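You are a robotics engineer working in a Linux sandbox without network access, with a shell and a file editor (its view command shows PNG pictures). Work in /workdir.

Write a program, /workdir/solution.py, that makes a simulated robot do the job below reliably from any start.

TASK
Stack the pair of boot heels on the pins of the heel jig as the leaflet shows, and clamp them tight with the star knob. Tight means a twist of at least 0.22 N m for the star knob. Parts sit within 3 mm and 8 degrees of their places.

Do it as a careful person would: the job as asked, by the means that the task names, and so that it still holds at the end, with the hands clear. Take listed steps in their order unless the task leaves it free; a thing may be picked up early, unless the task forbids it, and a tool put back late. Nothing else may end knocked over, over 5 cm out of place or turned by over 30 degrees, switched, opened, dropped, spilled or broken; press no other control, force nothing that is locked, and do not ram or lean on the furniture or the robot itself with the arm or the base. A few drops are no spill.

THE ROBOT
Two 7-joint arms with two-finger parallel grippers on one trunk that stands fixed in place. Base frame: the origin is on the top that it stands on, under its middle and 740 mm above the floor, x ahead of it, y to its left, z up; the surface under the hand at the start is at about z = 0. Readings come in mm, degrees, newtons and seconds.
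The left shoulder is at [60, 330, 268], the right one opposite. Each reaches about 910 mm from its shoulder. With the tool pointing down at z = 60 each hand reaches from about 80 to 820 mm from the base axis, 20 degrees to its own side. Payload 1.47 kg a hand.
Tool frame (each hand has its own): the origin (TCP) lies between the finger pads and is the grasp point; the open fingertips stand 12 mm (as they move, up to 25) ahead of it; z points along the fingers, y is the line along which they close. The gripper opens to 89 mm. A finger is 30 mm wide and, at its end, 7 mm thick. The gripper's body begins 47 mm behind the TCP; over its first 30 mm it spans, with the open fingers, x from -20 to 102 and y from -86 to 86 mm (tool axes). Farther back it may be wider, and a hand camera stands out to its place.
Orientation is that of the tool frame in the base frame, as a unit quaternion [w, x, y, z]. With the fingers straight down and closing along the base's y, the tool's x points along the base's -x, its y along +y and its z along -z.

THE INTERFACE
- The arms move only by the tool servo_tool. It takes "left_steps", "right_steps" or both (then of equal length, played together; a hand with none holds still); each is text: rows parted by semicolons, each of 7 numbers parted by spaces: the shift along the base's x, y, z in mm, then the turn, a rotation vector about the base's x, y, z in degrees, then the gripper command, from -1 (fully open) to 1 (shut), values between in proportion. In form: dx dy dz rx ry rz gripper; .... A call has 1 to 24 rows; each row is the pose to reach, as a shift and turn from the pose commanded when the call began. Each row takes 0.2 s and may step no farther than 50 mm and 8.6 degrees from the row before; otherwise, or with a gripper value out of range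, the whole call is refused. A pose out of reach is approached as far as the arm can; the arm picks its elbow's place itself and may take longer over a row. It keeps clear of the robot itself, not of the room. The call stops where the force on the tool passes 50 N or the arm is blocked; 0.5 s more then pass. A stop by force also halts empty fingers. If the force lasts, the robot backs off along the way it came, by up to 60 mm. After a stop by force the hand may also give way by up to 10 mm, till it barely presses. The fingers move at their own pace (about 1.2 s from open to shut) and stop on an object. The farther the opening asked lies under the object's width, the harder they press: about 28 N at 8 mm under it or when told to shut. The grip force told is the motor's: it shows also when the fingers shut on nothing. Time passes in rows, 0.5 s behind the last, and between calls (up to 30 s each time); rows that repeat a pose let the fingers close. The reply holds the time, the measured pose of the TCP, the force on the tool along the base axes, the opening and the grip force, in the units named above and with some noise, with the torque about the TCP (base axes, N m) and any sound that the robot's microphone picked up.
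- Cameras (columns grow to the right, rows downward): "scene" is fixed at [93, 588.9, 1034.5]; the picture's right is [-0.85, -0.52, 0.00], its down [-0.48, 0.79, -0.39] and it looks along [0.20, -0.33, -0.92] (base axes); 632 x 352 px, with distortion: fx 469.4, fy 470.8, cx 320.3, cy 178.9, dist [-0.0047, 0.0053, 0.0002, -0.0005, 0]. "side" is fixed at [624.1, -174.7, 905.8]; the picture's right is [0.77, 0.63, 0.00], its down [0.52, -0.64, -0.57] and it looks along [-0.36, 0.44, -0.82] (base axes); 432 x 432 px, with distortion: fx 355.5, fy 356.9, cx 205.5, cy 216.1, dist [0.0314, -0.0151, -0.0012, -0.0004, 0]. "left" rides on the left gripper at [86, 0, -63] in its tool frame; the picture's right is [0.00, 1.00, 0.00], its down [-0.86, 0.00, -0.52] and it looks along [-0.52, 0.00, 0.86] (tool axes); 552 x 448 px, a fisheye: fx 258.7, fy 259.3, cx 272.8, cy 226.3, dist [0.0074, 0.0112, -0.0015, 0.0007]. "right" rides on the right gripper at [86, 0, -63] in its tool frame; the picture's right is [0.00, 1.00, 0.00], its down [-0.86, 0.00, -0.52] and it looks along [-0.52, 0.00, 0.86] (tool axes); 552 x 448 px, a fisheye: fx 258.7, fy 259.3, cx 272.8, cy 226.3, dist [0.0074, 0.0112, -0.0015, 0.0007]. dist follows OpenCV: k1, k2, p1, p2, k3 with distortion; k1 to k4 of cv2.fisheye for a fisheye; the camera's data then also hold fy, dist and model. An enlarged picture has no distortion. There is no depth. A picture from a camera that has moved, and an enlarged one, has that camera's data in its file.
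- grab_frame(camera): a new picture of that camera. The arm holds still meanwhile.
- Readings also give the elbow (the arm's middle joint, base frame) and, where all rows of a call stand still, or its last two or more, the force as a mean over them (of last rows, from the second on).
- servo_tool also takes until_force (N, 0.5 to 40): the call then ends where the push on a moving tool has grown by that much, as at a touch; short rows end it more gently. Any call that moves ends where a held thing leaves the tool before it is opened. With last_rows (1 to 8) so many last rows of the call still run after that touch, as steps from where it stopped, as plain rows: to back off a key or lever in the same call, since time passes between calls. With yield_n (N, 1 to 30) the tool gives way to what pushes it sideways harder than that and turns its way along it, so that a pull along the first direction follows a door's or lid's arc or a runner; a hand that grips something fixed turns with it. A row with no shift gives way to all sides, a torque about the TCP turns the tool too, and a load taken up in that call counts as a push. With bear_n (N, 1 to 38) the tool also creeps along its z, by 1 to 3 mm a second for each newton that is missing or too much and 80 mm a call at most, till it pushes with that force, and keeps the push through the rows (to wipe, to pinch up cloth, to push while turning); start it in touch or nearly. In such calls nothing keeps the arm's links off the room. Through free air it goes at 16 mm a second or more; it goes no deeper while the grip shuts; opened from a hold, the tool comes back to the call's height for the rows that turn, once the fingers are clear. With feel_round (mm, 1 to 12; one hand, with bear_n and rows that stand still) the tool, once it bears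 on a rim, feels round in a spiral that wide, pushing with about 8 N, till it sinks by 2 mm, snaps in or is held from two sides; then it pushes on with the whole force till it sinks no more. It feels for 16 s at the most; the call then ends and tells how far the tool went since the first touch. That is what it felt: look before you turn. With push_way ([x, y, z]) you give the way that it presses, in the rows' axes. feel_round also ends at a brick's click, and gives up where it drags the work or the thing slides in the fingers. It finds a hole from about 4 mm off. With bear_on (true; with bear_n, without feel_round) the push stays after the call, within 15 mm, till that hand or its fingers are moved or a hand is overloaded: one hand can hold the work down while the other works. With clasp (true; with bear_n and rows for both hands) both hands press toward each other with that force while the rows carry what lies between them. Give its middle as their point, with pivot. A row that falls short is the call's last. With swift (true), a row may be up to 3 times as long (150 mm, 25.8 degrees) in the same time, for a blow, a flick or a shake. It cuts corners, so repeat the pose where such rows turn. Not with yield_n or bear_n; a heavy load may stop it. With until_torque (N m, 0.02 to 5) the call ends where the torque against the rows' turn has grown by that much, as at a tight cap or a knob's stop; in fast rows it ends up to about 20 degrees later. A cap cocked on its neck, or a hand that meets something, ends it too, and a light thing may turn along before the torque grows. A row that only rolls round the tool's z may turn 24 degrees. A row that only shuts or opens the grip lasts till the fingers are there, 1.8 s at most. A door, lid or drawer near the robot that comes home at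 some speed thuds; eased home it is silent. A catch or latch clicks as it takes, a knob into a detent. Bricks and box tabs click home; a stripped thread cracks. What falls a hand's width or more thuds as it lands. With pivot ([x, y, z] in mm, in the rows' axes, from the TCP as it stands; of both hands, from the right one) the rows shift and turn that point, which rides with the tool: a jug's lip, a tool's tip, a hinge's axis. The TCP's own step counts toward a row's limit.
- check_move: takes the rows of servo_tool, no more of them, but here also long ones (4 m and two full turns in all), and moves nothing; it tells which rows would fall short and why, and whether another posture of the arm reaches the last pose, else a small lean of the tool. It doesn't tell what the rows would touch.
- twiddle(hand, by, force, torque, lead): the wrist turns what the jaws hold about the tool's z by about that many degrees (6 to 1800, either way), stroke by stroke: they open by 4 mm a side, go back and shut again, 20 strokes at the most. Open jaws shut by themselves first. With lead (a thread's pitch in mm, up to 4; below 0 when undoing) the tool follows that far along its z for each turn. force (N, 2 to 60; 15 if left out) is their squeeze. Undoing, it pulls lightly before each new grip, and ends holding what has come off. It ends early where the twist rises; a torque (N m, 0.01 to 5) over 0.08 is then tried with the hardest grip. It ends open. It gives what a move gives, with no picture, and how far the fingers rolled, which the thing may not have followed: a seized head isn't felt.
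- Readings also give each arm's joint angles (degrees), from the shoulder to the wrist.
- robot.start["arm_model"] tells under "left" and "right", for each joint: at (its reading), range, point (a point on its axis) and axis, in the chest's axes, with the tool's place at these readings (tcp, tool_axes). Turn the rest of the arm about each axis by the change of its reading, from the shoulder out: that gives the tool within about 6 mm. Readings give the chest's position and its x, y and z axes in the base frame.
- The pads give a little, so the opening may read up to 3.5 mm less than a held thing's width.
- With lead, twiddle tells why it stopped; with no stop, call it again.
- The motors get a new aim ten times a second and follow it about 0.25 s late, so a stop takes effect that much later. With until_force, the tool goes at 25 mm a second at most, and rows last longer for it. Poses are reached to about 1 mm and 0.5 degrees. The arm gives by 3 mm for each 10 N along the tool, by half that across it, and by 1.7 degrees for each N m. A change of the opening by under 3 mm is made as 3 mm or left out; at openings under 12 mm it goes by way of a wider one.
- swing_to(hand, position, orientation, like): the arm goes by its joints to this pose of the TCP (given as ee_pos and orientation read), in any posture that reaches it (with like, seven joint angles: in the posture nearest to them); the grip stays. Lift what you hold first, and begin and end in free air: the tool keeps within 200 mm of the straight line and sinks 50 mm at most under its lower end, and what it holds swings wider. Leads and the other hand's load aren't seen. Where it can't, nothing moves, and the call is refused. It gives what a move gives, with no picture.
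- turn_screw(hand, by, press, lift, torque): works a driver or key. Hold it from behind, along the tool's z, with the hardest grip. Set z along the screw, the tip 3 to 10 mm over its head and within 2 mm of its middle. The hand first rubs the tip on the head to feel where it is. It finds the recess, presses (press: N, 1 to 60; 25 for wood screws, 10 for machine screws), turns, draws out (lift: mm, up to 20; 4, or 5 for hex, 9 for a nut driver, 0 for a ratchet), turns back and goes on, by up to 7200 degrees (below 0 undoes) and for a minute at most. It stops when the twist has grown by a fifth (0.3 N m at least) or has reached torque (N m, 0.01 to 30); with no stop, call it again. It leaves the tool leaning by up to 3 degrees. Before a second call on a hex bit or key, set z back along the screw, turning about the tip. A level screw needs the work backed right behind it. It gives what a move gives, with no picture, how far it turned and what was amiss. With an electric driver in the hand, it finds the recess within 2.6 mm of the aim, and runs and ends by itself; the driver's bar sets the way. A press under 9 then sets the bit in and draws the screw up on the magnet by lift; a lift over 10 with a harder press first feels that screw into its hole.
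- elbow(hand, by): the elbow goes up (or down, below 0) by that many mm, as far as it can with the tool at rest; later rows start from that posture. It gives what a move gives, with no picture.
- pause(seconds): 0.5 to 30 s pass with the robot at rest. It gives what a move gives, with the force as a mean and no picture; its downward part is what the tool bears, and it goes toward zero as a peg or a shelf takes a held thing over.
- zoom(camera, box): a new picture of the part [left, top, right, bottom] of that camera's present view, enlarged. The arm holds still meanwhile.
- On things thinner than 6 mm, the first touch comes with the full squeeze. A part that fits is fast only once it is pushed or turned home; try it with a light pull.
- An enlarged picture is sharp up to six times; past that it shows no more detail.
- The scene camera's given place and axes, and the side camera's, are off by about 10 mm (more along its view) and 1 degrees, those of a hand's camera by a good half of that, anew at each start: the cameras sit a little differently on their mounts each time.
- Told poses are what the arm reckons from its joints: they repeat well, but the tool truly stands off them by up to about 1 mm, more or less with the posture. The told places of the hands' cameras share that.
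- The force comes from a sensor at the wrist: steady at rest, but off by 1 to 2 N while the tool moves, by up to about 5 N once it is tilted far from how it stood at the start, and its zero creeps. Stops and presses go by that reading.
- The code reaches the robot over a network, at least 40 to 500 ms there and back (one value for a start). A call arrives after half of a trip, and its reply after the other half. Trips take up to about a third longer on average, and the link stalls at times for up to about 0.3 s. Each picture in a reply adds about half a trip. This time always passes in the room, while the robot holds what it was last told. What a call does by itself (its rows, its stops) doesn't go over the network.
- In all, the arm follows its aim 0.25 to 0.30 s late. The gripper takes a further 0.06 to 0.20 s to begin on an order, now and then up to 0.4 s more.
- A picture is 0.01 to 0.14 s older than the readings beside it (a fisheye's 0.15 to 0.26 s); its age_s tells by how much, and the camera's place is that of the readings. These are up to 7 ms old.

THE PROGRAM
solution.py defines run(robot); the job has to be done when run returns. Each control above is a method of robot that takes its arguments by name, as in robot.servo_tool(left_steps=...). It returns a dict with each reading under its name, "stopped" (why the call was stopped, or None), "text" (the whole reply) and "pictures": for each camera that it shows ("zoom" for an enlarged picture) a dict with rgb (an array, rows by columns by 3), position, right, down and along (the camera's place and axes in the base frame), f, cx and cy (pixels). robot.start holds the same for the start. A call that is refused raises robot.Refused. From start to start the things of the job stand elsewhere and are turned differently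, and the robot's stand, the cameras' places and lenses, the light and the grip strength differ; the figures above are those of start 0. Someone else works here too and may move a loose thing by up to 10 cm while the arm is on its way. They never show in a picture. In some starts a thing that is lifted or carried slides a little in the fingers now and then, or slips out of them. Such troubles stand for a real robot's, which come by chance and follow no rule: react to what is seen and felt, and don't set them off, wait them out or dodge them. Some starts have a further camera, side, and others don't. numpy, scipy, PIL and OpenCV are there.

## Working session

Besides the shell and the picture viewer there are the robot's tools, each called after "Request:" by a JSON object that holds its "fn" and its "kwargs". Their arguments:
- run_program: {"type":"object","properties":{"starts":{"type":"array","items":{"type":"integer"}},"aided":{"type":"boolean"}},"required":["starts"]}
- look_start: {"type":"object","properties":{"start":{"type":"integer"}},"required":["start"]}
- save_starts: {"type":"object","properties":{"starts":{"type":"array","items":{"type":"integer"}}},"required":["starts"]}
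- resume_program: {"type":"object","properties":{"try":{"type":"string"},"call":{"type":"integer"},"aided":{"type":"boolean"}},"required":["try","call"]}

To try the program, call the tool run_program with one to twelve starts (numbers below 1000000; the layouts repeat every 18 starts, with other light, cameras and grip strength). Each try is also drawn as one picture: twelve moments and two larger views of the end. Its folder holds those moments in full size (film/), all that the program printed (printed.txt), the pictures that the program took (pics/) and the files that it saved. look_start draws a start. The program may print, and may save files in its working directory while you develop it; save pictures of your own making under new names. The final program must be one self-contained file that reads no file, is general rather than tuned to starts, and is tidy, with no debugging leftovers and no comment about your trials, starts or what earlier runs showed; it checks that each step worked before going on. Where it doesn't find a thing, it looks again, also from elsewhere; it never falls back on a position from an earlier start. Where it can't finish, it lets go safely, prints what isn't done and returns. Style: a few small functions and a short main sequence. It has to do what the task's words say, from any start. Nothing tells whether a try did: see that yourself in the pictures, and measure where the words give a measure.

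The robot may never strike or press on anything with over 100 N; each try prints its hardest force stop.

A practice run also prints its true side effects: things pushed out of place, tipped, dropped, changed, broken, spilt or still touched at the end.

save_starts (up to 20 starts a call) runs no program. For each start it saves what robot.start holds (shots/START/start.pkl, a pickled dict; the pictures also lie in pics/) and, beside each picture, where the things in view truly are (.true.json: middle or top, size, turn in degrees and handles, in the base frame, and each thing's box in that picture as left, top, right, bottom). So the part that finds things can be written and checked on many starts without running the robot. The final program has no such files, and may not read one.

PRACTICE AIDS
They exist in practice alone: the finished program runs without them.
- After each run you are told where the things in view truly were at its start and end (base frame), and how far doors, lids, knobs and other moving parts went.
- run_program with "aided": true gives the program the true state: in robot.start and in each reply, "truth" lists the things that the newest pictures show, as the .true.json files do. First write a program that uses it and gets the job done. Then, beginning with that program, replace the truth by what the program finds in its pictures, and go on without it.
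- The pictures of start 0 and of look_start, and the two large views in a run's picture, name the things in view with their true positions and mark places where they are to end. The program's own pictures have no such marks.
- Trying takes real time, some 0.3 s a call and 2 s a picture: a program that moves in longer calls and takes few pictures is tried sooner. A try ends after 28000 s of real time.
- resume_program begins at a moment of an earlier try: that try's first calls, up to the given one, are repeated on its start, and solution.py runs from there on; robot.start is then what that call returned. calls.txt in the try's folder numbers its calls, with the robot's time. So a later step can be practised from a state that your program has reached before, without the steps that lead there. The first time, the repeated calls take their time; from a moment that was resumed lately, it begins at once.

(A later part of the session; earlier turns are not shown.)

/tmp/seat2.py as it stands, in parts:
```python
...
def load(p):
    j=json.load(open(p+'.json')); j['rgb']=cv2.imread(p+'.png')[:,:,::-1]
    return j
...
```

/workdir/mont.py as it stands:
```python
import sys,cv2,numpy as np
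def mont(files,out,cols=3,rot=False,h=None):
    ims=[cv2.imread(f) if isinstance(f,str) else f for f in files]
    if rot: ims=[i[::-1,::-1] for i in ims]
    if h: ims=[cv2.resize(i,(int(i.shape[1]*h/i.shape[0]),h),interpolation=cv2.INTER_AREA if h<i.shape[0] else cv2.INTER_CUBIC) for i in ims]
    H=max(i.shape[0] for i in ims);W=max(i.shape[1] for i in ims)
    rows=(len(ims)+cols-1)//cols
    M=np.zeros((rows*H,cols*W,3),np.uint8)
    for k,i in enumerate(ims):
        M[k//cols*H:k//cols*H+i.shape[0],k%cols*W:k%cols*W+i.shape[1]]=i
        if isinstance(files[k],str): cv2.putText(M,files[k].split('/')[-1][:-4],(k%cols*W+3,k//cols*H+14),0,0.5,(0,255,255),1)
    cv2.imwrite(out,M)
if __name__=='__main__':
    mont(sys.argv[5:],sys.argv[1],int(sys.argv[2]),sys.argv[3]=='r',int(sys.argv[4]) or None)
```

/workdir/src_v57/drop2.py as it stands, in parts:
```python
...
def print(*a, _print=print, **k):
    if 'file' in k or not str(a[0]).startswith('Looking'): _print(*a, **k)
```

Request:
{"fn": "run_program", "kwargs": {"starts": [149,150,151,152,153,154,155]}}

```text
start 149: the program ran to its end; ended at 800 s after 402 calls; force stops 0; side effects: none; picture: runs/060_start149/film.png
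truly, at the start (base frame, mm): rubber top piece middle [303.0, 350.0, 25.0], turned -90.0 degrees; rubber top piece middle [173.0, -207.0, 25.0], turned -82.0 degrees; dark leather lift middle [217.0, 252.0, 24.0], turned -84.0 degrees; dark leather lift middle [164.0, -116.0, 24.0], turned -85.0 degrees; pale leather lift middle [211.0, 344.0, 24.0], turned -87.0 degrees; pale leather lift middle [264.0, -200.0, 24.0], turned -85.0 degrees; fibre seat lift middle [308.0, 258.0, 24.0], turned -87.0 degrees; fibre seat lift middle [256.0, -108.0, 24.0], turned -88.0 degrees; press plate middle [427.0, 119.0, 18.0], turned -112.0 degrees; brass spacer middle [507.0, -156.0, 5.0], turned -145.0 degrees; star knob middle [357.0, -55.0, 14.0], turned 123.0 degrees; heel leaflet middle [619.0, 105.0, 133.0], turned -91.0 degrees; wooden block middle [427.0, 119.0, 7.0], turned -112.0 degrees; lift board middle [259.0, 301.0, 11.0], turned -87.0 degrees
truly, at the end (base frame, mm): rubber top piece middle [319.0, 133.0, 15.0], turned -90.0 degrees; rubber top piece middle [319.0, 47.0, 16.0], turned -90.0 degrees; dark leather lift middle [319.0, 133.0, 22.0], turned -89.0 degrees; dark leather lift middle [319.0, 47.0, 22.0], turned -90.0 degrees; pale leather lift middle [318.0, 133.0, 28.0], turned -90.0 degrees; pale leather lift middle [319.0, 47.0, 28.0], turned -90.0 degrees; fibre seat lift middle [318.0, 133.0, 34.0], turned -90.0 degrees; fibre seat lift middle [318.0, 47.0, 34.0], turned -90.0 degrees; press plate middle [317.0, 91.0, 41.0], turned -91.0 degrees; brass spacer middle [318.0, 91.0, 50.0], turned 96.0 degrees; star knob middle [318.0, 90.0, 69.0], turned -73.0 degrees
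Both heels are stacked and clamped tight.

start 150: the program ran to its end; ended at 634 s after 390 calls; force stops 0; side effects: none; picture: runs/060_start150/film.png
truly, at the start (base frame, mm): rubber top piece middle [241.0, 232.0, 25.0], turned -89.0 degrees; rubber top piece middle [191.0, -315.0, 25.0], turned -102.0 degrees; dark leather lift middle [156.0, 134.0, 24.0], turned -83.0 degrees; dark leather lift middle [214.0, -226.0, 24.0], turned -105.0 degrees; pale leather lift middle [149.0, 226.0, 24.0], turned -86.0 degrees; pale leather lift middle [280.0, -338.0, 24.0], turned -105.0 degrees; fibre seat lift middle [247.0, 141.0, 24.0], turned -86.0 degrees; fibre seat lift middle [303.0, -249.0, 24.0], turned -108.0 degrees; press plate middle [370.0, 2.0, 18.0], turned -64.0 degrees; brass spacer middle [418.0, -119.0, 5.0], turned -42.0 degrees; star knob middle [407.0, -199.0, 14.0], turned 15.0 degrees; heel leaflet middle [569.0, -97.0, 133.0], turned -91.0 degrees; wooden block middle [370.0, 2.0, 7.0], turned -64.0 degrees; lift board middle [198.0, 183.0, 11.0], turned -86.0 degrees; lift board middle [247.0, -282.0, 11.0], turned -105.0 degrees
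truly, at the end (base frame, mm): rubber top piece middle [269.0, -17.0, 15.0], turned -89.0 degrees; rubber top piece middle [269.0, -103.0, 16.0], turned -90.0 degrees; dark leather lift middle [269.0, -17.0, 22.0], turned -90.0 degrees; dark leather lift middle [269.0, -103.0, 22.0], turned -90.0 degrees; pale leather lift middle [268.0, -17.0, 28.0], turned -90.0 degrees; pale leather lift middle [268.0, -103.0, 28.0], turned -90.0 degrees; fibre seat lift middle [268.0, -17.0, 34.0], turned -90.0 degrees; fibre seat lift middle [268.0, -103.0, 34.0], turned -90.0 degrees; press plate middle [269.0, -59.0, 41.0], turned -91.0 degrees; brass spacer middle [269.0, -60.0, 50.0], turned -163.0 degrees; star knob middle [268.0, -60.0, 69.0], turned 65.0 degrees
Both heels are stacked and clamped tight.

start 151: the program ran to its end; ended at 695 s after 411 calls; force stops 0; side effects: none; picture: runs/060_start151/film.png
truly, at the start (base frame, mm): rubber top piece middle [274.0, 412.0, 25.0], turned -80.0 degrees; rubber top piece middle [351.0, -188.0, 25.0], turned -63.0 degrees; dark leather lift middle [205.0, 301.0, 24.0], turned -74.0 degrees; dark leather lift middle [313.0, -104.0, 24.0], turned -66.0 degrees; pale leather lift middle [184.0, 390.0, 24.0], turned -77.0 degrees; pale leather lift middle [434.0, -150.0, 24.0], turned -66.0 degrees; fibre seat lift middle [294.0, 322.0, 24.0], turned -77.0 degrees; fibre seat lift middle [396.0, -66.0, 24.0], turned -69.0 degrees; press plate middle [430.0, 147.0, 18.0], turned -81.0 degrees; brass spacer middle [187.0, -22.0, 5.0], turned 9.0 degrees; star knob middle [443.0, 311.0, 14.0], turned -156.0 degrees; wooden block middle [430.0, 147.0, 7.0], turned -81.0 degrees; heel leaflet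 middle [616.0, 104.0, 133.0], turned -92.0 degrees; lift board middle [373.0, -127.0, 11.0], turned -66.0 degrees; lift board middle [239.0, 356.0, 11.0], turned -77.0 degrees; die spring middle [421.0, -302.0, 31.0], turned 90.0 degrees
truly, at the end (base frame, mm): rubber top piece middle [318.0, 133.0, 16.0], turned -90.0 degrees; rubber top piece middle [319.0, 47.0, 15.0], turned -90.0 degrees; dark leather lift middle [319.0, 133.0, 22.0], turned -90.0 degrees; dark leather lift middle [319.0, 47.0, 22.0], turned -90.0 degrees; pale leather lift middle [318.0, 133.0, 28.0], turned -89.0 degrees; pale leather lift middle [318.0, 47.0, 28.0], turned -90.0 degrees; fibre seat lift middle [318.0, 133.0, 34.0], turned -89.0 degrees; fibre seat lift middle [318.0, 47.0, 34.0], turned -90.0 degrees; press plate middle [319.0, 90.0, 41.0], turned -90.0 degrees; brass spacer middle [319.0, 90.0, 50.0], turned -43.0 degrees; star knob middle [318.0, 90.0, 68.0], turned -131.0 degrees
Both heels are stacked and clamped tight.

start 152: the program ran to its end; ended at 762 s after 388 calls; force stops 0; side effects: none; picture: runs/060_start152/film.png
truly, at the start (base frame, mm): rubber top piece middle [307.0, 219.0, 25.0], turned -95.0 degrees; rubber top piece middle [227.0, -329.0, 25.0], turned -87.0 degrees; dark leather lift middle [212.0, 131.0, 24.0], turned -89.0 degrees; dark leather lift middle [226.0, -237.0, 24.0], turned -90.0 degrees; pale leather lift middle [215.0, 222.0, 24.0], turned -92.0 degrees; pale leather lift middle [319.0, -329.0, 24.0], turned -90.0 degrees; fibre seat lift middle [303.0, 127.0, 24.0], turned -92.0 degrees; fibre seat lift middle [318.0, -237.0, 24.0], turned -93.0 degrees; press plate middle [406.0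, -27.0, 18.0], turned -93.0 degrees; brass spacer middle [401.0, -263.0, 5.0], turned 143.0 degrees; star knob middle [142.0, 11.0, 14.0], turned 29.0 degrees; heel leaflet middle [582.0, -60.0, 133.0], turned -90.0 degrees; wooden block middle [406.0, -27.0, 7.0], turned -93.0 degrees; lift board middle [272.0, -283.0, 11.0], turned -90.0 degrees; lift board middle [259.0, 175.0, 11.0], turned -92.0 degrees
truly, at the end (base frame, mm): rubber top piece middle [269.0, -17.0, 16.0], turned -89.0 degrees; rubber top piece middle [269.0, -103.0, 15.0], turned -90.0 degrees; dark leather lift middle [269.0, -17.0, 22.0], turned -89.0 degrees; dark leather lift middle [269.0, -103.0, 22.0], turned -90.0 degrees; pale leather lift middle [268.0, -17.0, 28.0], turned -89.0 degrees; pale leather lift middle [268.0, -103.0, 28.0], turned -90.0 degrees; fibre seat lift middle [268.0, -17.0, 34.0], turned -90.0 degrees; fibre seat lift middle [268.0, -103.0, 34.0], turned -90.0 degrees; press plate middle [269.0, -60.0, 41.0], turned -90.0 degrees; brass spacer middle [267.0, -60.0, 50.0], turned 45.0 degrees; star knob middle [268.0, -60.0, 68.0], turned -74.0 degrees
Both heels are stacked and clamped tight.

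start 153: the program ran to its end; ended at 701 s after 398 calls; force stops 0; side effects: none; picture: runs/060_start153/film.png
truly, at the start (base frame, mm): rubber top piece middle [411.0, 314.0, 25.0], turned -93.0 degrees; rubber top piece middle [232.0, -262.0, 25.0], turned -98.0 degrees; dark leather lift middle [319.0, 223.0, 24.0], turned -87.0 degrees; dark leather lift middle [250.0, -171.0, 24.0], turned -101.0 degrees; pale leather lift middle [319.0, 314.0, 24.0], turned -90.0 degrees; pale leather lift middle [322.0, -279.0, 24.0], turned -101.0 degrees; fibre seat lift middle [410.0, 222.0, 24.0], turned -90.0 degrees; fibre seat lift middle [339.0, -189.0, 24.0], turned -104.0 degrees; press plate middle [416.0, 82.0, 18.0], turned -85.0 degrees; brass spacer middle [90.0, 181.0, 5.0], turned 82.0 degrees; star knob middle [455.0, -52.0, 14.0], turned 68.0 degrees; wooden block middle [416.0, 82.0, 7.0], turned -85.0 degrees; heel leaflet middle [612.0, -63.0, 133.0], turned -93.0 degrees; lift board middle [364.0, 268.0, 11.0], turned -90.0 degrees; lift board middle [285.0, -225.0, 11.0], turned -101.0 degrees
truly, at the end (base frame, mm): rubber top piece middle [319.0, 33.0, 16.0], turned -90.0 degrees; rubber top piece middle [319.0, -53.0, 15.0], turned -90.0 degrees; dark leather lift middle [319.0, 33.0, 22.0], turned -90.0 degrees; dark leather lift middle [319.0, -53.0, 22.0], turned -90.0 degrees; pale leather lift middle [318.0, 33.0, 28.0], turned -90.0 degrees; pale leather lift middle [318.0, -53.0, 28.0], turned -91.0 degrees; fibre seat lift middle [318.0, 33.0, 34.0], turned -90.0 degrees; fibre seat lift middle [318.0, -53.0, 34.0], turned -91.0 degrees; press plate middle [318.0, -9.0, 41.0], turned -89.0 degrees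; brass spacer middle [318.0, -9.0, 50.0], turned -167.0 degrees; star knob middle [318.0, -10.0, 68.0], turned -126.0 degrees
Both heels are stacked and clamped tight.

start 154: the program ran to its end; ended at 696 s after 414 calls; force stops 0; side effects: none; picture: runs/060_start154/film.png
truly, at the start (base frame, mm): rubber top piece middle [312.0, 330.0, 25.0], turned -68.0 degrees; rubber top piece middle [350.0, -296.0, 25.0], turned -74.0 degrees; dark leather lift middle [268.0, 208.0, 24.0], turned -62.0 degrees; dark leather lift middle [329.0, -206.0, 24.0], turned -77.0 degrees; pale leather lift middle [229.0, 291.0, 24.0], turned -65.0 degrees; pale leather lift middle [439.0, -275.0, 24.0], turned -77.0 degrees; fibre seat lift middle [351.0, 247.0, 24.0], turned -65.0 degrees; fibre seat lift middle [418.0, -185.0, 24.0], turned -80.0 degrees; press plate middle [436.0, 33.0, 18.0], turned -92.0 degrees; brass spacer middle [496.0, -56.0, 5.0], turned 159.0 degrees; star knob middle [91.0, -201.0, 14.0], turned -58.0 degrees; heel leaflet middle [626.0, -20.0, 133.0], turned -90.0 degrees; wooden block middle [436.0, 33.0, 7.0], turned -92.0 degrees; lift board middle [290.0, 269.0, 11.0], turned -65.0 degrees; lift board middle [383.0, -241.0, 11.0], turned -77.0 degrees
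truly, at the end (base frame, mm): rubber top piece middle [319.0, 33.0, 16.0], turned -90.0 degrees; rubber top piece middle [319.0, -53.0, 15.0], turned -90.0 degrees; dark leather lift middle [318.0, 33.0, 22.0], turned -90.0 degrees; dark leather lift middle [319.0, -53.0, 22.0], turned -90.0 degrees; pale leather lift middle [318.0, 33.0, 28.0], turned -90.0 degrees; pale leather lift middle [319.0, -53.0, 28.0], turned -90.0 degrees; fibre seat lift middle [318.0, 33.0, 34.0], turned -90.0 degrees; fibre seat lift middle [318.0, -53.0, 34.0], turned -90.0 degrees; press plate middle [318.0, -10.0, 41.0], turned -89.0 degrees; brass spacer middle [319.0, -11.0, 50.0], turned 58.0 degrees; star knob middle [318.0, -10.0, 68.0], turned -127.0 degrees
Both heels are stacked and clamped tight.

start 155: the program ran to its end; ended at 757 s after 412 calls; force stops 0; side effects: none; picture: runs/060_start155/film.png
truly, at the start (base frame, mm): rubber top piece middle [460.0, 394.0, 25.0], turned -99.0 degrees; rubber top piece middle [163.0, -102.0, 25.0], turned -116.0 degrees; dark leather lift middle [359.0, 311.0, 24.0], turned -93.0 degrees; dark leather lift middle [208.0, -22.0, 24.0], turned -119.0 degrees; pale leather lift middle [368.0, 403.0, 24.0], turned -96.0 degrees; pale leather lift middle [243.0, -147.0, 24.0], turned -119.0 degrees; fibre seat lift middle [450.0, 302.0, 24.0], turned -96.0 degrees; fibre seat lift middle [288.0, -67.0, 24.0], turned -122.0 degrees; press plate middle [437.0, 154.0, 18.0], turned -96.0 degrees; brass spacer middle [126.0, 201.0, 5.0], turned -66.0 degrees; star knob middle [466.0, -26.0, 14.0], turned -96.0 degrees; heel leaflet middle [632.0, 90.0, 133.0], turned -90.0 degrees; wooden block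 middle [437.0, 154.0, 7.0], turned -96.0 degrees; lift board middle [409.0, 353.0, 11.0], turned -96.0 degrees; lift board middle [225.0, -84.0, 11.0], turned -119.0 degrees
truly, at the end (base frame, mm): rubber top piece middle [319.0, 133.0, 16.0], turned -89.0 degrees; rubber top piece middle [319.0, 47.0, 15.0], turned -90.0 degrees; dark leather lift middle [319.0, 133.0, 22.0], turned -90.0 degrees; dark leather lift middle [318.0, 47.0, 22.0], turned -90.0 degrees; pale leather lift middle [318.0, 133.0, 28.0], turned -90.0 degrees; pale leather lift middle [318.0, 47.0, 28.0], turned -91.0 degrees; fibre seat lift middle [318.0, 133.0, 34.0], turned -90.0 degrees; fibre seat lift middle [318.0, 47.0, 34.0], turned -90.0 degrees; press plate middle [318.0, 90.0, 41.0], turned -89.0 degrees; brass spacer middle [318.0, 91.0, 50.0], turned 75.0 degrees; star knob middle [318.0, 90.0, 68.0], turned 113.0 degrees
Both heels are stacked and clamped tight.
```

```bash
cd /workdir; for s in 132 143 141; do P=runs/059_start$s/pics; echo $s; ls $P/*.png | tr '\n' ' ' | sed "s#$P/##g;s#.png##g"; echo; done
```

```text
132
000_left 000_right 000_scene 000_side 004_right 006_right 009_right 011_right 013_right 018_right 021_right 025_zoom 028_zoom 032_zoom 035_zoom 039_zoom 045_zoom 051_zoom 060_zoom 064_zoom 075_zoom 081_zoom 086_zoom 097_zoom 100_zoom 111_zoom 117_zoom 121_zoom 129_zoom 133_zoom 143_zoom 149_zoom 153_zoom 164_zoom 167_zoom 170_right 172_right 175_right 177_right 179_right 181_right 183_right 189_zoom 194_zoom 206_zoom 209_zoom 220_zoom 225_zoom 230_zoom 238_zoom 241_zoom 252_zoom 258_zoom 262_zoom 271_zoom 274_zoom 283_zoom 289_zoom 293_zoom 305_zoom 308_zoom 318_zoom 324_zoom 327_zoom 334_zoom 338_zoom 347_zoom 351_zoom 356_zoom 367_zoom 371_zoom 381_zoom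 387_zoom 391_zoom 402_zoom 405_zoom 416_zoom 422_zoom 425_zoom 433_right 437_right 441_right 445_right 449_right 452_right 456_right 464_zoom 468_zoom 479_zoom 482_zoom 492_zoom 494_zoom 512_zoom 
143
000_left 000_right 000_scene 000_side 004_right 006_right 009_right 011_right 013_right 016_right 018_right 022_zoom 026_zoom 029_zoom 033_zoom 037_zoom 043_zoom 048_zoom 062_zoom 065_zoom 076_zoom 082_zoom 087_zoom 095_zoom 099_zoom 110_zoom 116_zoom 121_zoom 130_zoom 133_zoom 143_zoom 149_zoom 154_zoom 166_zoom 169_zoom 179_zoom 185_zoom 188_zoom 200_zoom 203_zoom 213_zoom 219_zoom 223_zoom 233_zoom 236_zoom 247_zoom 252_zoom 257_zoom 264_zoom 267_zoom 278_zoom 283_zoom 288_zoom 295_zoom 298_zoom 308_zoom 314_zoom 319_zoom 329_zoom 334_zoom 343_zoom 348_zoom 353_zoom 367_zoom 370_zoom 373_right 375_right 377_right 379_right 381_right 384_right 386_right 391_zoom 394_zoom 408_zoom 411_zoom 414_right 416_right 419_right 421_right 423_right 425_right 427_right 432_zoom 436_zoom 448_zoom 451_zoom 460_zoom 467_zoom 471_zoom 480_zoom 483_zoom 494_zoom 496_zoom 515_zoom 
141
000_left 000_right 000_scene 000_side 004_right 006_right 009_right 011_right 013_right 016_right 018_right 022_zoom 026_zoom 029_zoom 033_zoom 037_zoom 043_zoom 048_zoom 062_zoom 065_zoom 076_zoom 082_zoom 087_zoom 100_zoom 103_zoom 115_zoom 121_zoom 126_zoom 136_zoom 139_zoom 150_zoom 155_zoom 160_zoom 172_zoom 175_zoom 185_zoom 191_zoom 195_zoom 208_zoom 211_zoom 222_zoom 227_zoom 232_zoom 244_zoom 247_zoom 256_zoom 262_zoom 266_zoom 278_zoom 281_zoom 291_zoom 296_zoom 299_zoom 309_zoom 312_zoom 322_zoom 328_zoom 331_zoom 344_zoom 348_zoom 358_zoom 364_zoom 367_zoom 378_zoom 381_zoom 393_zoom 398_zoom 401_zoom 407_right 409_right 411_right 413_right 415_right 417_right 419_right 424_zoom 429_zoom 440_zoom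 443_zoom 454_zoom 456_zoom 474_zoom 
```

```bash
cd /workdir; A=runs/059_start132/pics; B=runs/059_start143/pics; C=runs/059_start141/pics; python mont.py m2.png 6 n 250 $A/153_zoom.png $A/164_zoom.png $A/189_zoom.png $A/220_zoom.png $A/274_zoom.png $A/283_zoom.png $A/422_zoom.png $A/425_zoom.png $A/464_zoom.png $C/398_zoom.png $C/401_zoom.png $C/424_zoom.png $B/353_zoom.png $B/367_zoom.png $B/391_zoom.png $B/408_zoom.png $B/432_zoom.png $B/460_zoom.png; cp solution.py final_v60.py; rm -rf src_v60; cp -r src src_v60; awk 'length>120' solution.py | wc -l; grep -n "print(" solution.py; grep -nE "open\(|pickle|truth|start ?[0-9]" solution.py; python -m pyflakes solution.py 2>&1 | head -3
```

```text
0
1034:            print(f"Looking again: {trouble}.")
1090:        print("Both heels are stacked and clamped tight.")
1093:        print(f"Stopped: {trouble}. Still to do: {', '.join(undone)}.")
python3.13: No module named pyflakes
```

View /workdir/m2.png

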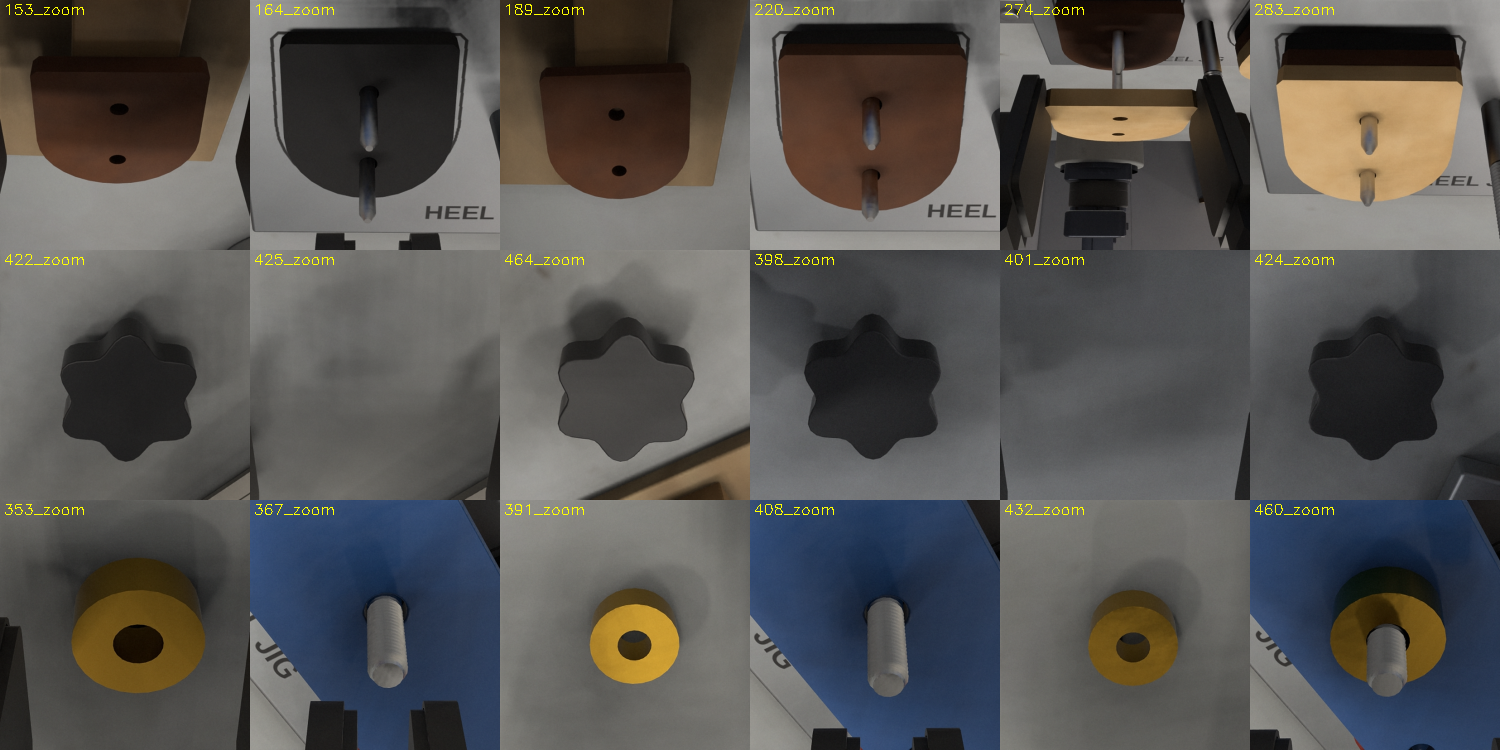

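View /workdir/runs/060_start149/film.png

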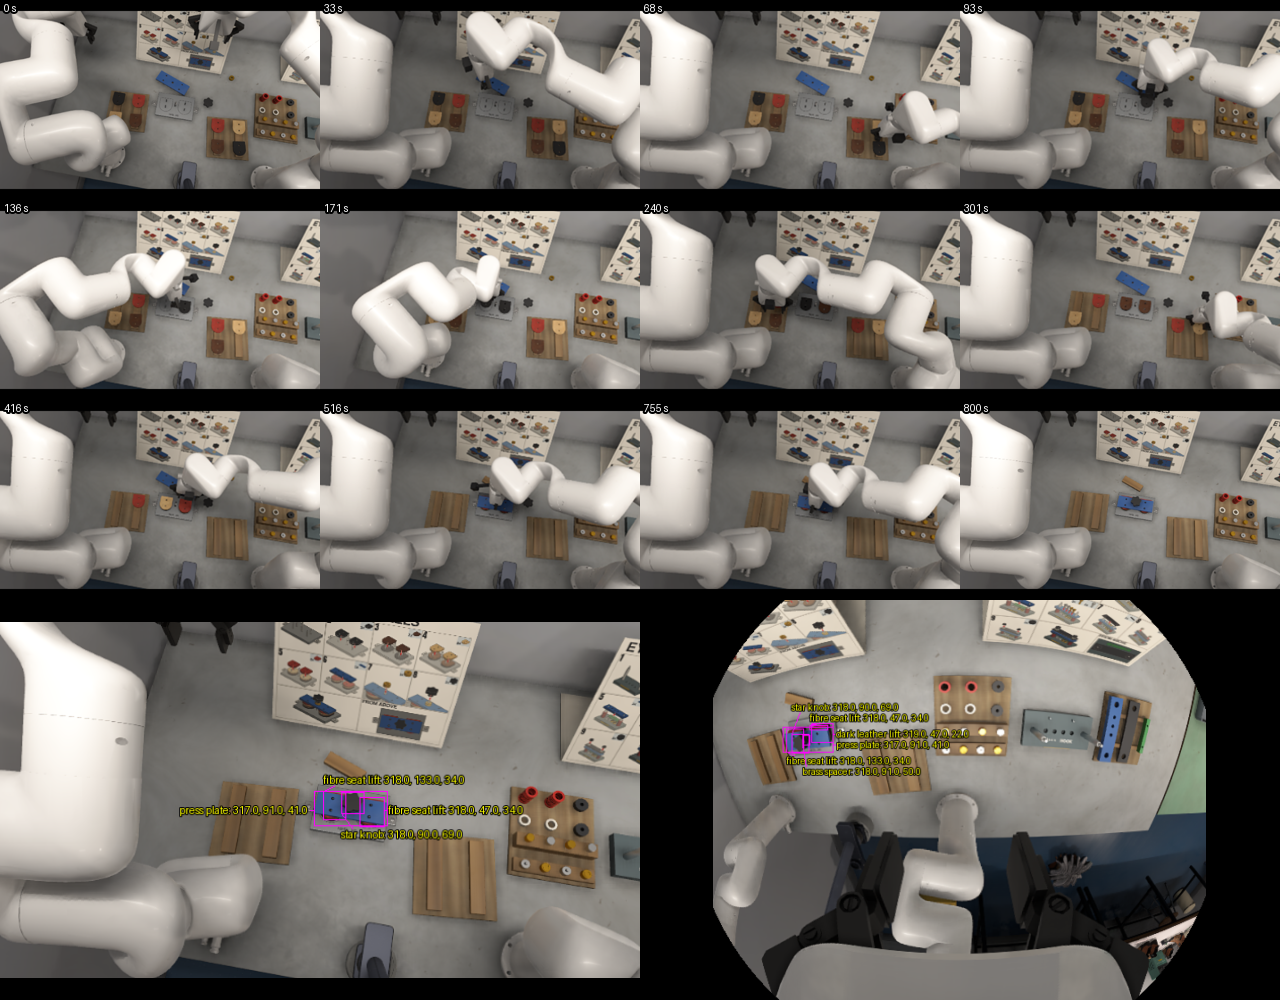

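```bash
cd /workdir; tail -22 runs/060_start149/calls.txt; echo; tail -22 runs/060_start150/calls.txt
cat > solution.py <<'E'
import numpy as np
def run(robot):
    s = robot.start
    side = min(("left", "right"), key=lambda h: s[h + "_ee_pos"][2])
    print(side, s[side + "_ee_pos"], "opening", s[side + "_grip_width"], "moment", s[side + "_moment"])
    zero = robot.pause(seconds=1)[side + "_moment"][2]
    from scipy.spatial.transform import Rotation as R
    def yaw(r):
        w, x, y, z = r[side + "_orientation"]; m = R.from_quat([x, y, z, w]).as_matrix()
        return np.degrees(np.arctan2(m[1, 0], m[0, 0]))
    r = robot.servo_tool(**{side + "_steps": "0 0 0 0 0 0 1;0 0 0 0 0 0 1"})
    y0 = yaw(r)
    print("gripped", r[side + "_grip_width"], round(r[side + "_moment"][2] - zero, 3))
    for k in range(14):
        robot.servo_tool(**{side + "_steps": ";".join(["0 0 0 0 0 -0.5 1"] * 3)})
        r = robot.pause(seconds=1)
        t = r[side + "_moment"][2] - zero
        print(f"turned {(y0 - yaw(r) + 180) % 360 - 180:.1f} twist {t:.3f}")
        if t > 0.33:
            break
    robot.servo_tool(**{side + "_steps": "0 0 0 0 0 0 -0.6;0 0 0 0 0 0 -0.6"})
    robot.servo_tool(**{side + "_steps": "0 0 40 0 0 0 -0.6;0 0 80 0 0 0 -0.6;0 0 120 0 0 0 -0.6"})
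    robot.grab_frame(camera=side)
E
```

```text
381 612.0 s servo_tool
382 613.4 s pause
383 613.8 s zoom
384 615.4 s pause
385 615.8 s zoom
386 617.6 s servo_tool
387 620.0 s servo_tool
388 688.2 s twiddle
389 754.7 s twiddle
390 779.5 s twiddle
391 781.4 s servo_tool
392 783.0 s servo_tool
393 784.5 s servo_tool
394 786.0 s servo_tool
395 787.6 s servo_tool
396 789.5 s servo_tool
397 791.5 s servo_tool
398 792.8 s servo_tool
399 794.2 s pause
400 794.6 s zoom
401 797.3 s pause
402 800.0 s swing_to

369 459.9 s servo_tool
370 460.9 s pause
371 461.0 s zoom
372 462.1 s pause
373 462.2 s zoom
374 463.7 s servo_tool
375 465.7 s servo_tool
376 533.4 s twiddle
377 596.6 s twiddle
378 618.6 s twiddle
379 620.2 s servo_tool
380 621.4 s servo_tool
381 622.6 s servo_tool
382 623.8 s servo_tool
383 625.0 s servo_tool
384 626.2 s servo_tool
385 627.6 s servo_tool
386 628.6 s servo_tool
387 629.6 s pause
388 629.7 s zoom
389 631.9 s pause
390 634.0 s swing_to
```

Request:
{"fn": "resume_program", "kwargs": {"try": "060_start149", "call": 397}}

```text
start 149: the program ran to its end; ended at 804 s after 7 calls; force stops 0; side effects: none; picture: runs/061_start149/film.png
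truly, at the start (base frame, mm): rubber top piece middle [303.0, 350.0, 25.0], turned -90.0 degrees; rubber top piece middle [173.0, -207.0, 25.0], turned -82.0 degrees; dark leather lift middle [217.0, 252.0, 24.0], turned -84.0 degrees; dark leather lift middle [164.0, -116.0, 24.0], turned -85.0 degrees; pale leather lift middle [211.0, 344.0, 24.0], turned -87.0 degrees; pale leather lift middle [264.0, -200.0, 24.0], turned -85.0 degrees; fibre seat lift middle [308.0, 258.0, 24.0], turned -87.0 degrees; fibre seat lift middle [256.0, -108.0, 24.0], turned -88.0 degrees; press plate middle [427.0, 119.0, 18.0], turned -112.0 degrees; brass spacer middle [507.0, -156.0, 5.0], turned -145.0 degrees; star knob middle [357.0, -55.0, 14.0], turned 123.0 degrees; heel leaflet middle [619.0, 105.0, 133.0], turned -91.0 degrees; wooden block middle [427.0, 119.0, 7.0], turned -112.0 degrees; lift board middle [259.0, 301.0, 11.0], turned -87.0 degrees
truly, at the end (base frame, mm): rubber top piece middle [319.0, 133.0, 15.0], turned -90.0 degrees; rubber top piece middle [319.0, 47.0, 16.0], turned -90.0 degrees; dark leather lift middle [319.0, 133.0, 22.0], turned -89.0 degrees; dark leather lift middle [319.0, 47.0, 22.0], turned -90.0 degrees; pale leather lift middle [318.0, 133.0, 28.0], turned -90.0 degrees; pale leather lift middle [319.0, 47.0, 28.0], turned -90.0 degrees; fibre seat lift middle [318.0, 133.0, 34.0], turned -90.0 degrees; fibre seat lift middle [318.0, 47.0, 34.0], turned -90.0 degrees; press plate middle [317.0, 91.0, 41.0], turned -91.0 degrees; brass spacer middle [318.0, 91.0, 50.0], turned 96.0 degrees; star knob middle [318.0, 90.0, 69.0], turned -73.0 degrees; wooden block middle [427.0, 119.0, 7.0], turned -112.0 degrees; lift board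 middle [259.0, 301.0, 11.0], turned -87.0 degrees; heel leaflet middle [619.0, 105.0, 133.0], turned -91.0 degrees; lift board middle [214.0, -158.0, 11.0], turned -85.0 degrees; hook punch middle [315.0, -302.0, 31.0], turned 90.0 degrees
right [317.8, 90.3, 86.1] opening 60.3 moment [-0.07, 0.01, 0.01]
gripped 41.1 0.1
turned -0.1 twist 0.640
```

Request:
{"fn": "resume_program", "kwargs": {"try": "060_start150", "call": 385}}

```text
start 150: the program ran to its end; ended at 637 s after 7 calls; force stops 0; side effects: none; picture: runs/062_start150/film.png
truly, at the start (base frame, mm): rubber top piece middle [241.0, 232.0, 25.0], turned -89.0 degrees; rubber top piece middle [191.0, -315.0, 25.0], turned -102.0 degrees; dark leather lift middle [156.0, 134.0, 24.0], turned -83.0 degrees; dark leather lift middle [214.0, -226.0, 24.0], turned -105.0 degrees; pale leather lift middle [149.0, 226.0, 24.0], turned -86.0 degrees; pale leather lift middle [280.0, -338.0, 24.0], turned -105.0 degrees; fibre seat lift middle [247.0, 141.0, 24.0], turned -86.0 degrees; fibre seat lift middle [303.0, -249.0, 24.0], turned -108.0 degrees; press plate middle [370.0, 2.0, 18.0], turned -64.0 degrees; brass spacer middle [418.0, -119.0, 5.0], turned -42.0 degrees; star knob middle [407.0, -199.0, 14.0], turned 15.0 degrees; heel leaflet middle [569.0, -97.0, 133.0], turned -91.0 degrees; wooden block middle [370.0, 2.0, 7.0], turned -64.0 degrees; lift board middle [198.0, 183.0, 11.0], turned -86.0 degrees; lift board middle [247.0, -282.0, 11.0], turned -105.0 degrees
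truly, at the end (base frame, mm): rubber top piece middle [269.0, -17.0, 15.0], turned -89.0 degrees; rubber top piece middle [269.0, -103.0, 16.0], turned -90.0 degrees; dark leather lift middle [269.0, -17.0, 22.0], turned -90.0 degrees; dark leather lift middle [269.0, -103.0, 22.0], turned -90.0 degrees; pale leather lift middle [268.0, -17.0, 28.0], turned -90.0 degrees; pale leather lift middle [268.0, -103.0, 28.0], turned -90.0 degrees; fibre seat lift middle [268.0, -17.0, 34.0], turned -90.0 degrees; fibre seat lift middle [268.0, -103.0, 34.0], turned -90.0 degrees; press plate middle [269.0, -59.0, 41.0], turned -91.0 degrees; brass spacer middle [269.0, -60.0, 50.0], turned -163.0 degrees; star knob middle [268.0, -60.0, 69.0], turned 65.0 degrees; wooden block middle [370.0, 2.0, 7.0], turned -64.0 degrees; lift board middle [247.0, -282.0, 11.0], turned -105.0 degrees; heel leaflet middle [569.0, -97.0, 133.0], turned -91.0 degrees; lift board middle [198.0, 183.0, 11.0], turned -86.0 degrees; hook punch middle [265.0, -452.0, 31.0], turned 90.0 degrees
right [268.0, -59.6, 87.3] opening 60.0 moment [0.01, 0.06, 0.0]
gripped 40.8 0.27
turned 0.1 twist 0.370
```

```bash
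cd /workdir; cp final_v60.py solution.py; cmp solution.py runs/060_start155/solution.py && echo "identical to the tested program"
```

```text
identical to the tested program
```

Request:
{"fn": "run_program", "kwargs": {"starts": [156,157,158]}}

```text
start 156: the program ran to its end; ended at 755 s after 385 calls; force stops 0; side effects: none; picture: runs/063_start156/film.png
truly, at the start (base frame, mm): rubber top piece middle [367.0, 276.0, 25.0], turned -90.0 degrees; rubber top piece middle [258.0, -274.0, 25.0], turned -92.0 degrees; dark leather lift middle [280.0, 179.0, 24.0], turned -84.0 degrees; dark leather lift middle [265.0, -182.0, 24.0], turned -95.0 degrees; pale leather lift middle [275.0, 270.0, 24.0], turned -87.0 degrees; pale leather lift middle [349.0, -281.0, 24.0], turned -95.0 degrees; fibre seat lift middle [372.0, 184.0, 24.0], turned -87.0 degrees; fibre seat lift middle [357.0, -190.0, 24.0], turned -98.0 degrees; press plate middle [421.0, 26.0, 18.0], turned -86.0 degrees; brass spacer middle [535.0, -247.0, 5.0], turned -167.0 degrees; star knob middle [475.0, -322.0, 14.0], turned -144.0 degrees; wooden block middle [421.0, 26.0, 7.0], turned -86.0 degrees; heel leaflet middle [596.0, 37.0, 133.0], turned -93.0 degrees; lift board middle [323.0, 227.0, 11.0], turned -87.0 degrees; lift board middle [307.0, -232.0, 11.0], turned -95.0 degrees; die spring middle [421.0, -402.0, 31.0], turned 90.0 degrees
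truly, at the end (base frame, mm): rubber top piece middle [319.0, 33.0, 16.0], turned -90.0 degrees; rubber top piece middle [319.0, -53.0, 15.0], turned -89.0 degrees; dark leather lift middle [318.0, 33.0, 22.0], turned -90.0 degrees; dark leather lift middle [319.0, -53.0, 22.0], turned -89.0 degrees; pale leather lift middle [318.0, 33.0, 28.0], turned -89.0 degrees; pale leather lift middle [318.0, -53.0, 28.0], turned -90.0 degrees; fibre seat lift middle [318.0, 33.0, 34.0], turned -90.0 degrees; fibre seat lift middle [318.0, -53.0, 34.0], turned -90.0 degrees; press plate middle [318.0, -10.0, 41.0], turned -90.0 degrees; brass spacer middle [318.0, -10.0, 50.0], turned 107.0 degrees; star knob middle [318.0, -10.0, 68.0], turned 40.0 degrees
Both heels are stacked and clamped tight.

start 157: the program ran to its end; ended at 697 s after 408 calls; force stops 0; side effects: none; picture: runs/063_start157/film.png
truly, at the start (base frame, mm): rubber top piece middle [313.0, 333.0, 25.0], turned -91.0 degrees; rubber top piece middle [220.0, -257.0, 25.0], turned -84.0 degrees; dark leather lift middle [224.0, 238.0, 24.0], turned -85.0 degrees; dark leather lift middle [215.0, -165.0, 24.0], turned -87.0 degrees; pale leather lift middle [221.0, 330.0, 24.0], turned -88.0 degrees; pale leather lift middle [312.0, -253.0, 24.0], turned -87.0 degrees; fibre seat lift middle [316.0, 242.0, 24.0], turned -88.0 degrees; fibre seat lift middle [307.0, -161.0, 24.0], turned -90.0 degrees; press plate middle [373.0, 78.0, 18.0], turned -95.0 degrees; brass spacer middle [194.0, -64.0, 5.0], turned 50.0 degrees; star knob middle [384.0, -48.0, 14.0], turned -56.0 degrees; heel leaflet middle [575.0, 9.0, 133.0], turned -87.0 degrees; wooden block middle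 [373.0, 78.0, 7.0], turned -95.0 degrees; lift board middle [268.0, 286.0, 11.0], turned -88.0 degrees; lift board middle [263.0, -209.0, 11.0], turned -87.0 degrees
truly, at the end (base frame, mm): rubber top piece middle [269.0, 83.0, 16.0], turned -90.0 degrees; rubber top piece middle [269.0, -3.0, 15.0], turned -90.0 degrees; dark leather lift middle [268.0, 83.0, 22.0], turned -90.0 degrees; dark leather lift middle [268.0, -3.0, 22.0], turned -90.0 degrees; pale leather lift middle [269.0, 83.0, 28.0], turned -90.0 degrees; pale leather lift middle [268.0, -3.0, 28.0], turned -90.0 degrees; fibre seat lift middle [268.0, 83.0, 34.0], turned -90.0 degrees; fibre seat lift middle [268.0, -3.0, 34.0], turned -90.0 degrees; press plate middle [268.0, 39.0, 41.0], turned -90.0 degrees; brass spacer middle [268.0, 39.0, 50.0], turned 68.0 degrees; star knob middle [268.0, 40.0, 68.0], turned 172.0 degrees
Both heels are stacked and clamped tight.

start 158: the program ran to its end; ended at 843 s after 415 calls; force stops 0; side effects: none; picture: runs/063_start158/film.png
truly, at the start (base frame, mm): rubber top piece middle [207.0, 210.0, 25.0], turned -79.0 degrees; rubber top piece middle [249.0, -340.0, 25.0], turned -88.0 degrees; dark leather lift middle [140.0, 98.0, 24.0], turned -73.0 degrees; dark leather lift middle [251.0, -248.0, 24.0], turned -91.0 degrees; pale leather lift middle [118.0, 187.0, 24.0], turned -76.0 degrees; pale leather lift middle [340.0, -342.0, 24.0], turned -91.0 degrees; fibre seat lift middle [229.0, 120.0, 24.0], turned -76.0 degrees; fibre seat lift middle [342.0, -250.0, 24.0], turned -94.0 degrees; press plate middle [367.0, -29.0, 18.0], turned -89.0 degrees; brass spacer middle [92.0, -52.0, 5.0], turned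 -138.0 degrees; star knob middle [369.0, -148.0, 14.0], turned 14.0 degrees; heel leaflet middle [579.0, -90.0, 133.0], turned -88.0 degrees; wooden block middle [367.0, -29.0, 7.0], turned -89.0 degrees; lift board middle [173.0, 154.0, 11.0], turned -76.0 degrees
truly, at the end (base frame, mm): rubber top piece middle [269.0, -17.0, 16.0], turned -90.0 degrees; rubber top piece middle [269.0, -103.0, 15.0], turned -90.0 degrees; dark leather lift middle [269.0, -17.0, 22.0], turned -89.0 degrees; dark leather lift middle [269.0, -103.0, 22.0], turned -90.0 degrees; pale leather lift middle [269.0, -17.0, 28.0], turned -89.0 degrees; pale leather lift middle [268.0, -103.0, 28.0], turned -90.0 degrees; fibre seat lift middle [268.0, -17.0, 34.0], turned -89.0 degrees; fibre seat lift middle [268.0, -103.0, 34.0], turned -90.0 degrees; press plate middle [269.0, -60.0, 41.0], turned -90.0 degrees; brass spacer middle [269.0, -60.0, 50.0], turned -39.0 degrees; star knob middle [268.0, -60.0, 68.0], turned 46.0 degrees
Looking again: the brass spacer is not where it was seen.
Both heels are stacked and clamped tight.
```

```bash
cd /workdir; cmp solution.py final_v60.py && echo same; P=runs/063_start158/pics; python - <<'E'
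import glob, mont
fs=sorted(glob.glob('runs/063_start158/pics/*.png'))
k=[i for i,f in enumerate(fs) if f.endswith('_right.png') and int(f.split('/')[-1][:3])>100]
sel=fs[k[0]-2:k[0]]+[fs[k[-1]+1],fs[-1]]
mont.mont(sel,'m3.png',4,False,300)
E
```

```text
same
```

View /workdir/m3.png

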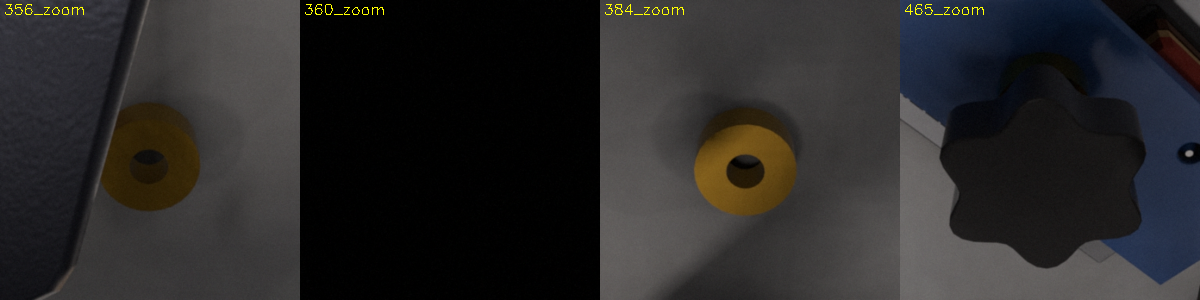

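```bash
cd /workdir; P=runs/063_start158/pics; ls $P/*.png | sed "s#$P/##g;s#.png##g" | tail -26 | tr '\n' ' '; echo; for n in 356 360 384 388 387; do [ -f $P/${n}_zoom.json ] && (echo $n; cat $P/${n}_zoom.json; echo); done; sed -n 310,365p runs/063_start158/calls.txt | tr '\n' ';'; python - <<'E'
import glob, json, numpy as np, cv2
# any other black hand-camera picture in the recent runs?
for r in sorted(glob.glob('runs/05[0-9]_*')+glob.glob('runs/06*_*')):
    for f in sorted(glob.glob(r+'/pics/*.png')):
        im=cv2.imread(f,cv2.IMREAD_REDUCED_GRAYSCALE_8)
        if (im<8).mean()>0.5: print(f, json.load(open(f[:-4]+'.json'))['position'])
E
```

```text
325_zoom 328_zoom 337_zoom 341_zoom 350_zoom 356_zoom 360_zoom 365_right 367_right 370_right 372_right 374_right 376_right 378_right 384_zoom 388_zoom 399_zoom 402_zoom 413_zoom 418_zoom 422_zoom 431_zoom 434_zoom 444_zoom 446_zoom 465_zoom 
356
{"position": [70.1, 29.8, 180.7], "right": [0.9669, 0.2554, -0.0028], "down": [0.2202, -0.828, 0.5158], "along": [0.1294, -0.4993, -0.8567], "f": 1502.4, "cx": 256.3, "cy": 398.9, "age_s": 0.206}
360
{"position": [64.1, 27.7, 106.9], "right": [0.9494, 0.3141, 0.0038], "down": [0.2663, -0.8112, 0.5206], "along": [0.1666, -0.4932, -0.8538], "f": 1476.7, "cx": 243.8, "cy": 25.3, "age_s": 0.194}
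384
{"position": [153.0, -115.2, 180.9], "right": [-0.7102, -0.704, -0.0032], "down": [-0.6038, 0.6067, 0.5171], "along": [-0.3621, 0.3691, -0.856], "f": 1502.4, "cx": 250.3, "cy": 398.9, "age_s": 0.205}
388
{"position": [151.8, -114.6, 106.9], "right": [-0.7127, -0.7015, 0.0008], "down": [-0.5996, 0.6098, 0.5184], "along": [-0.3642, 0.369, -0.8552], "f": 1478.6, "cx": 244.2, "cy": 31.1, "age_s": 0.206}
310 502.5 s swing_to;311 503.9 s pause;312 504.3 s zoom;313 505.9 s servo_tool;314 510.6 s servo_tool;315 512.0 s pause;316 512.4 s zoom;317 515.8 s pause;318 517.5 s servo_tool;319 521.9 s swing_to;320 524.1 s servo_tool;321 524.5 s grab_frame;322 526.8 s swing_to;323 527.2 s grab_frame;324 532.1 s swing_to;325 532.5 s grab_frame;326 535.5 s swing_to;327 535.9 s grab_frame;328 538.2 s swing_to;329 538.6 s grab_frame;330 540.5 s swing_to;331 540.9 s grab_frame;332 545.4 s swing_to;333 545.7 s grab_frame;334 550.5 s servo_tool;335 550.9 s check_move;336 551.3 s check_move;337 553.8 s swing_to;338 555.2 s pause;339 555.6 s zoom;340 561.4 s servo_tool;341 562.8 s pause;342 563.2 s zoom;343 564.8 s servo_tool;344 566.1 s servo_tool;345 567.5 s servo_tool;346 568.8 s servo_tool;347 571.2 s servo_tool;348 572.5 s servo_tool;349 574.5 s servo_tool;350 576.2 s servo_tool;351 580.2 s servo_tool;352 581.6 s pause;353 582.0 s zoom;354 583.5 s servo_tool;355 584.9 s pause;356 585.3 s zoom;357 587.0 s servo_tool;358 588.4 s servo_tool;359 589.7 s servo_tool;360 591.1 s servo_tool;361 593.4 s servo_tool;362 594.9 s servo_tool;363 596.4 s servo_tool;364 597.8 s servo_tool;365 599.2 s pause;runs/063_start158/pics/360_zoom.png [64.1, 27.7, 106.9]
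```

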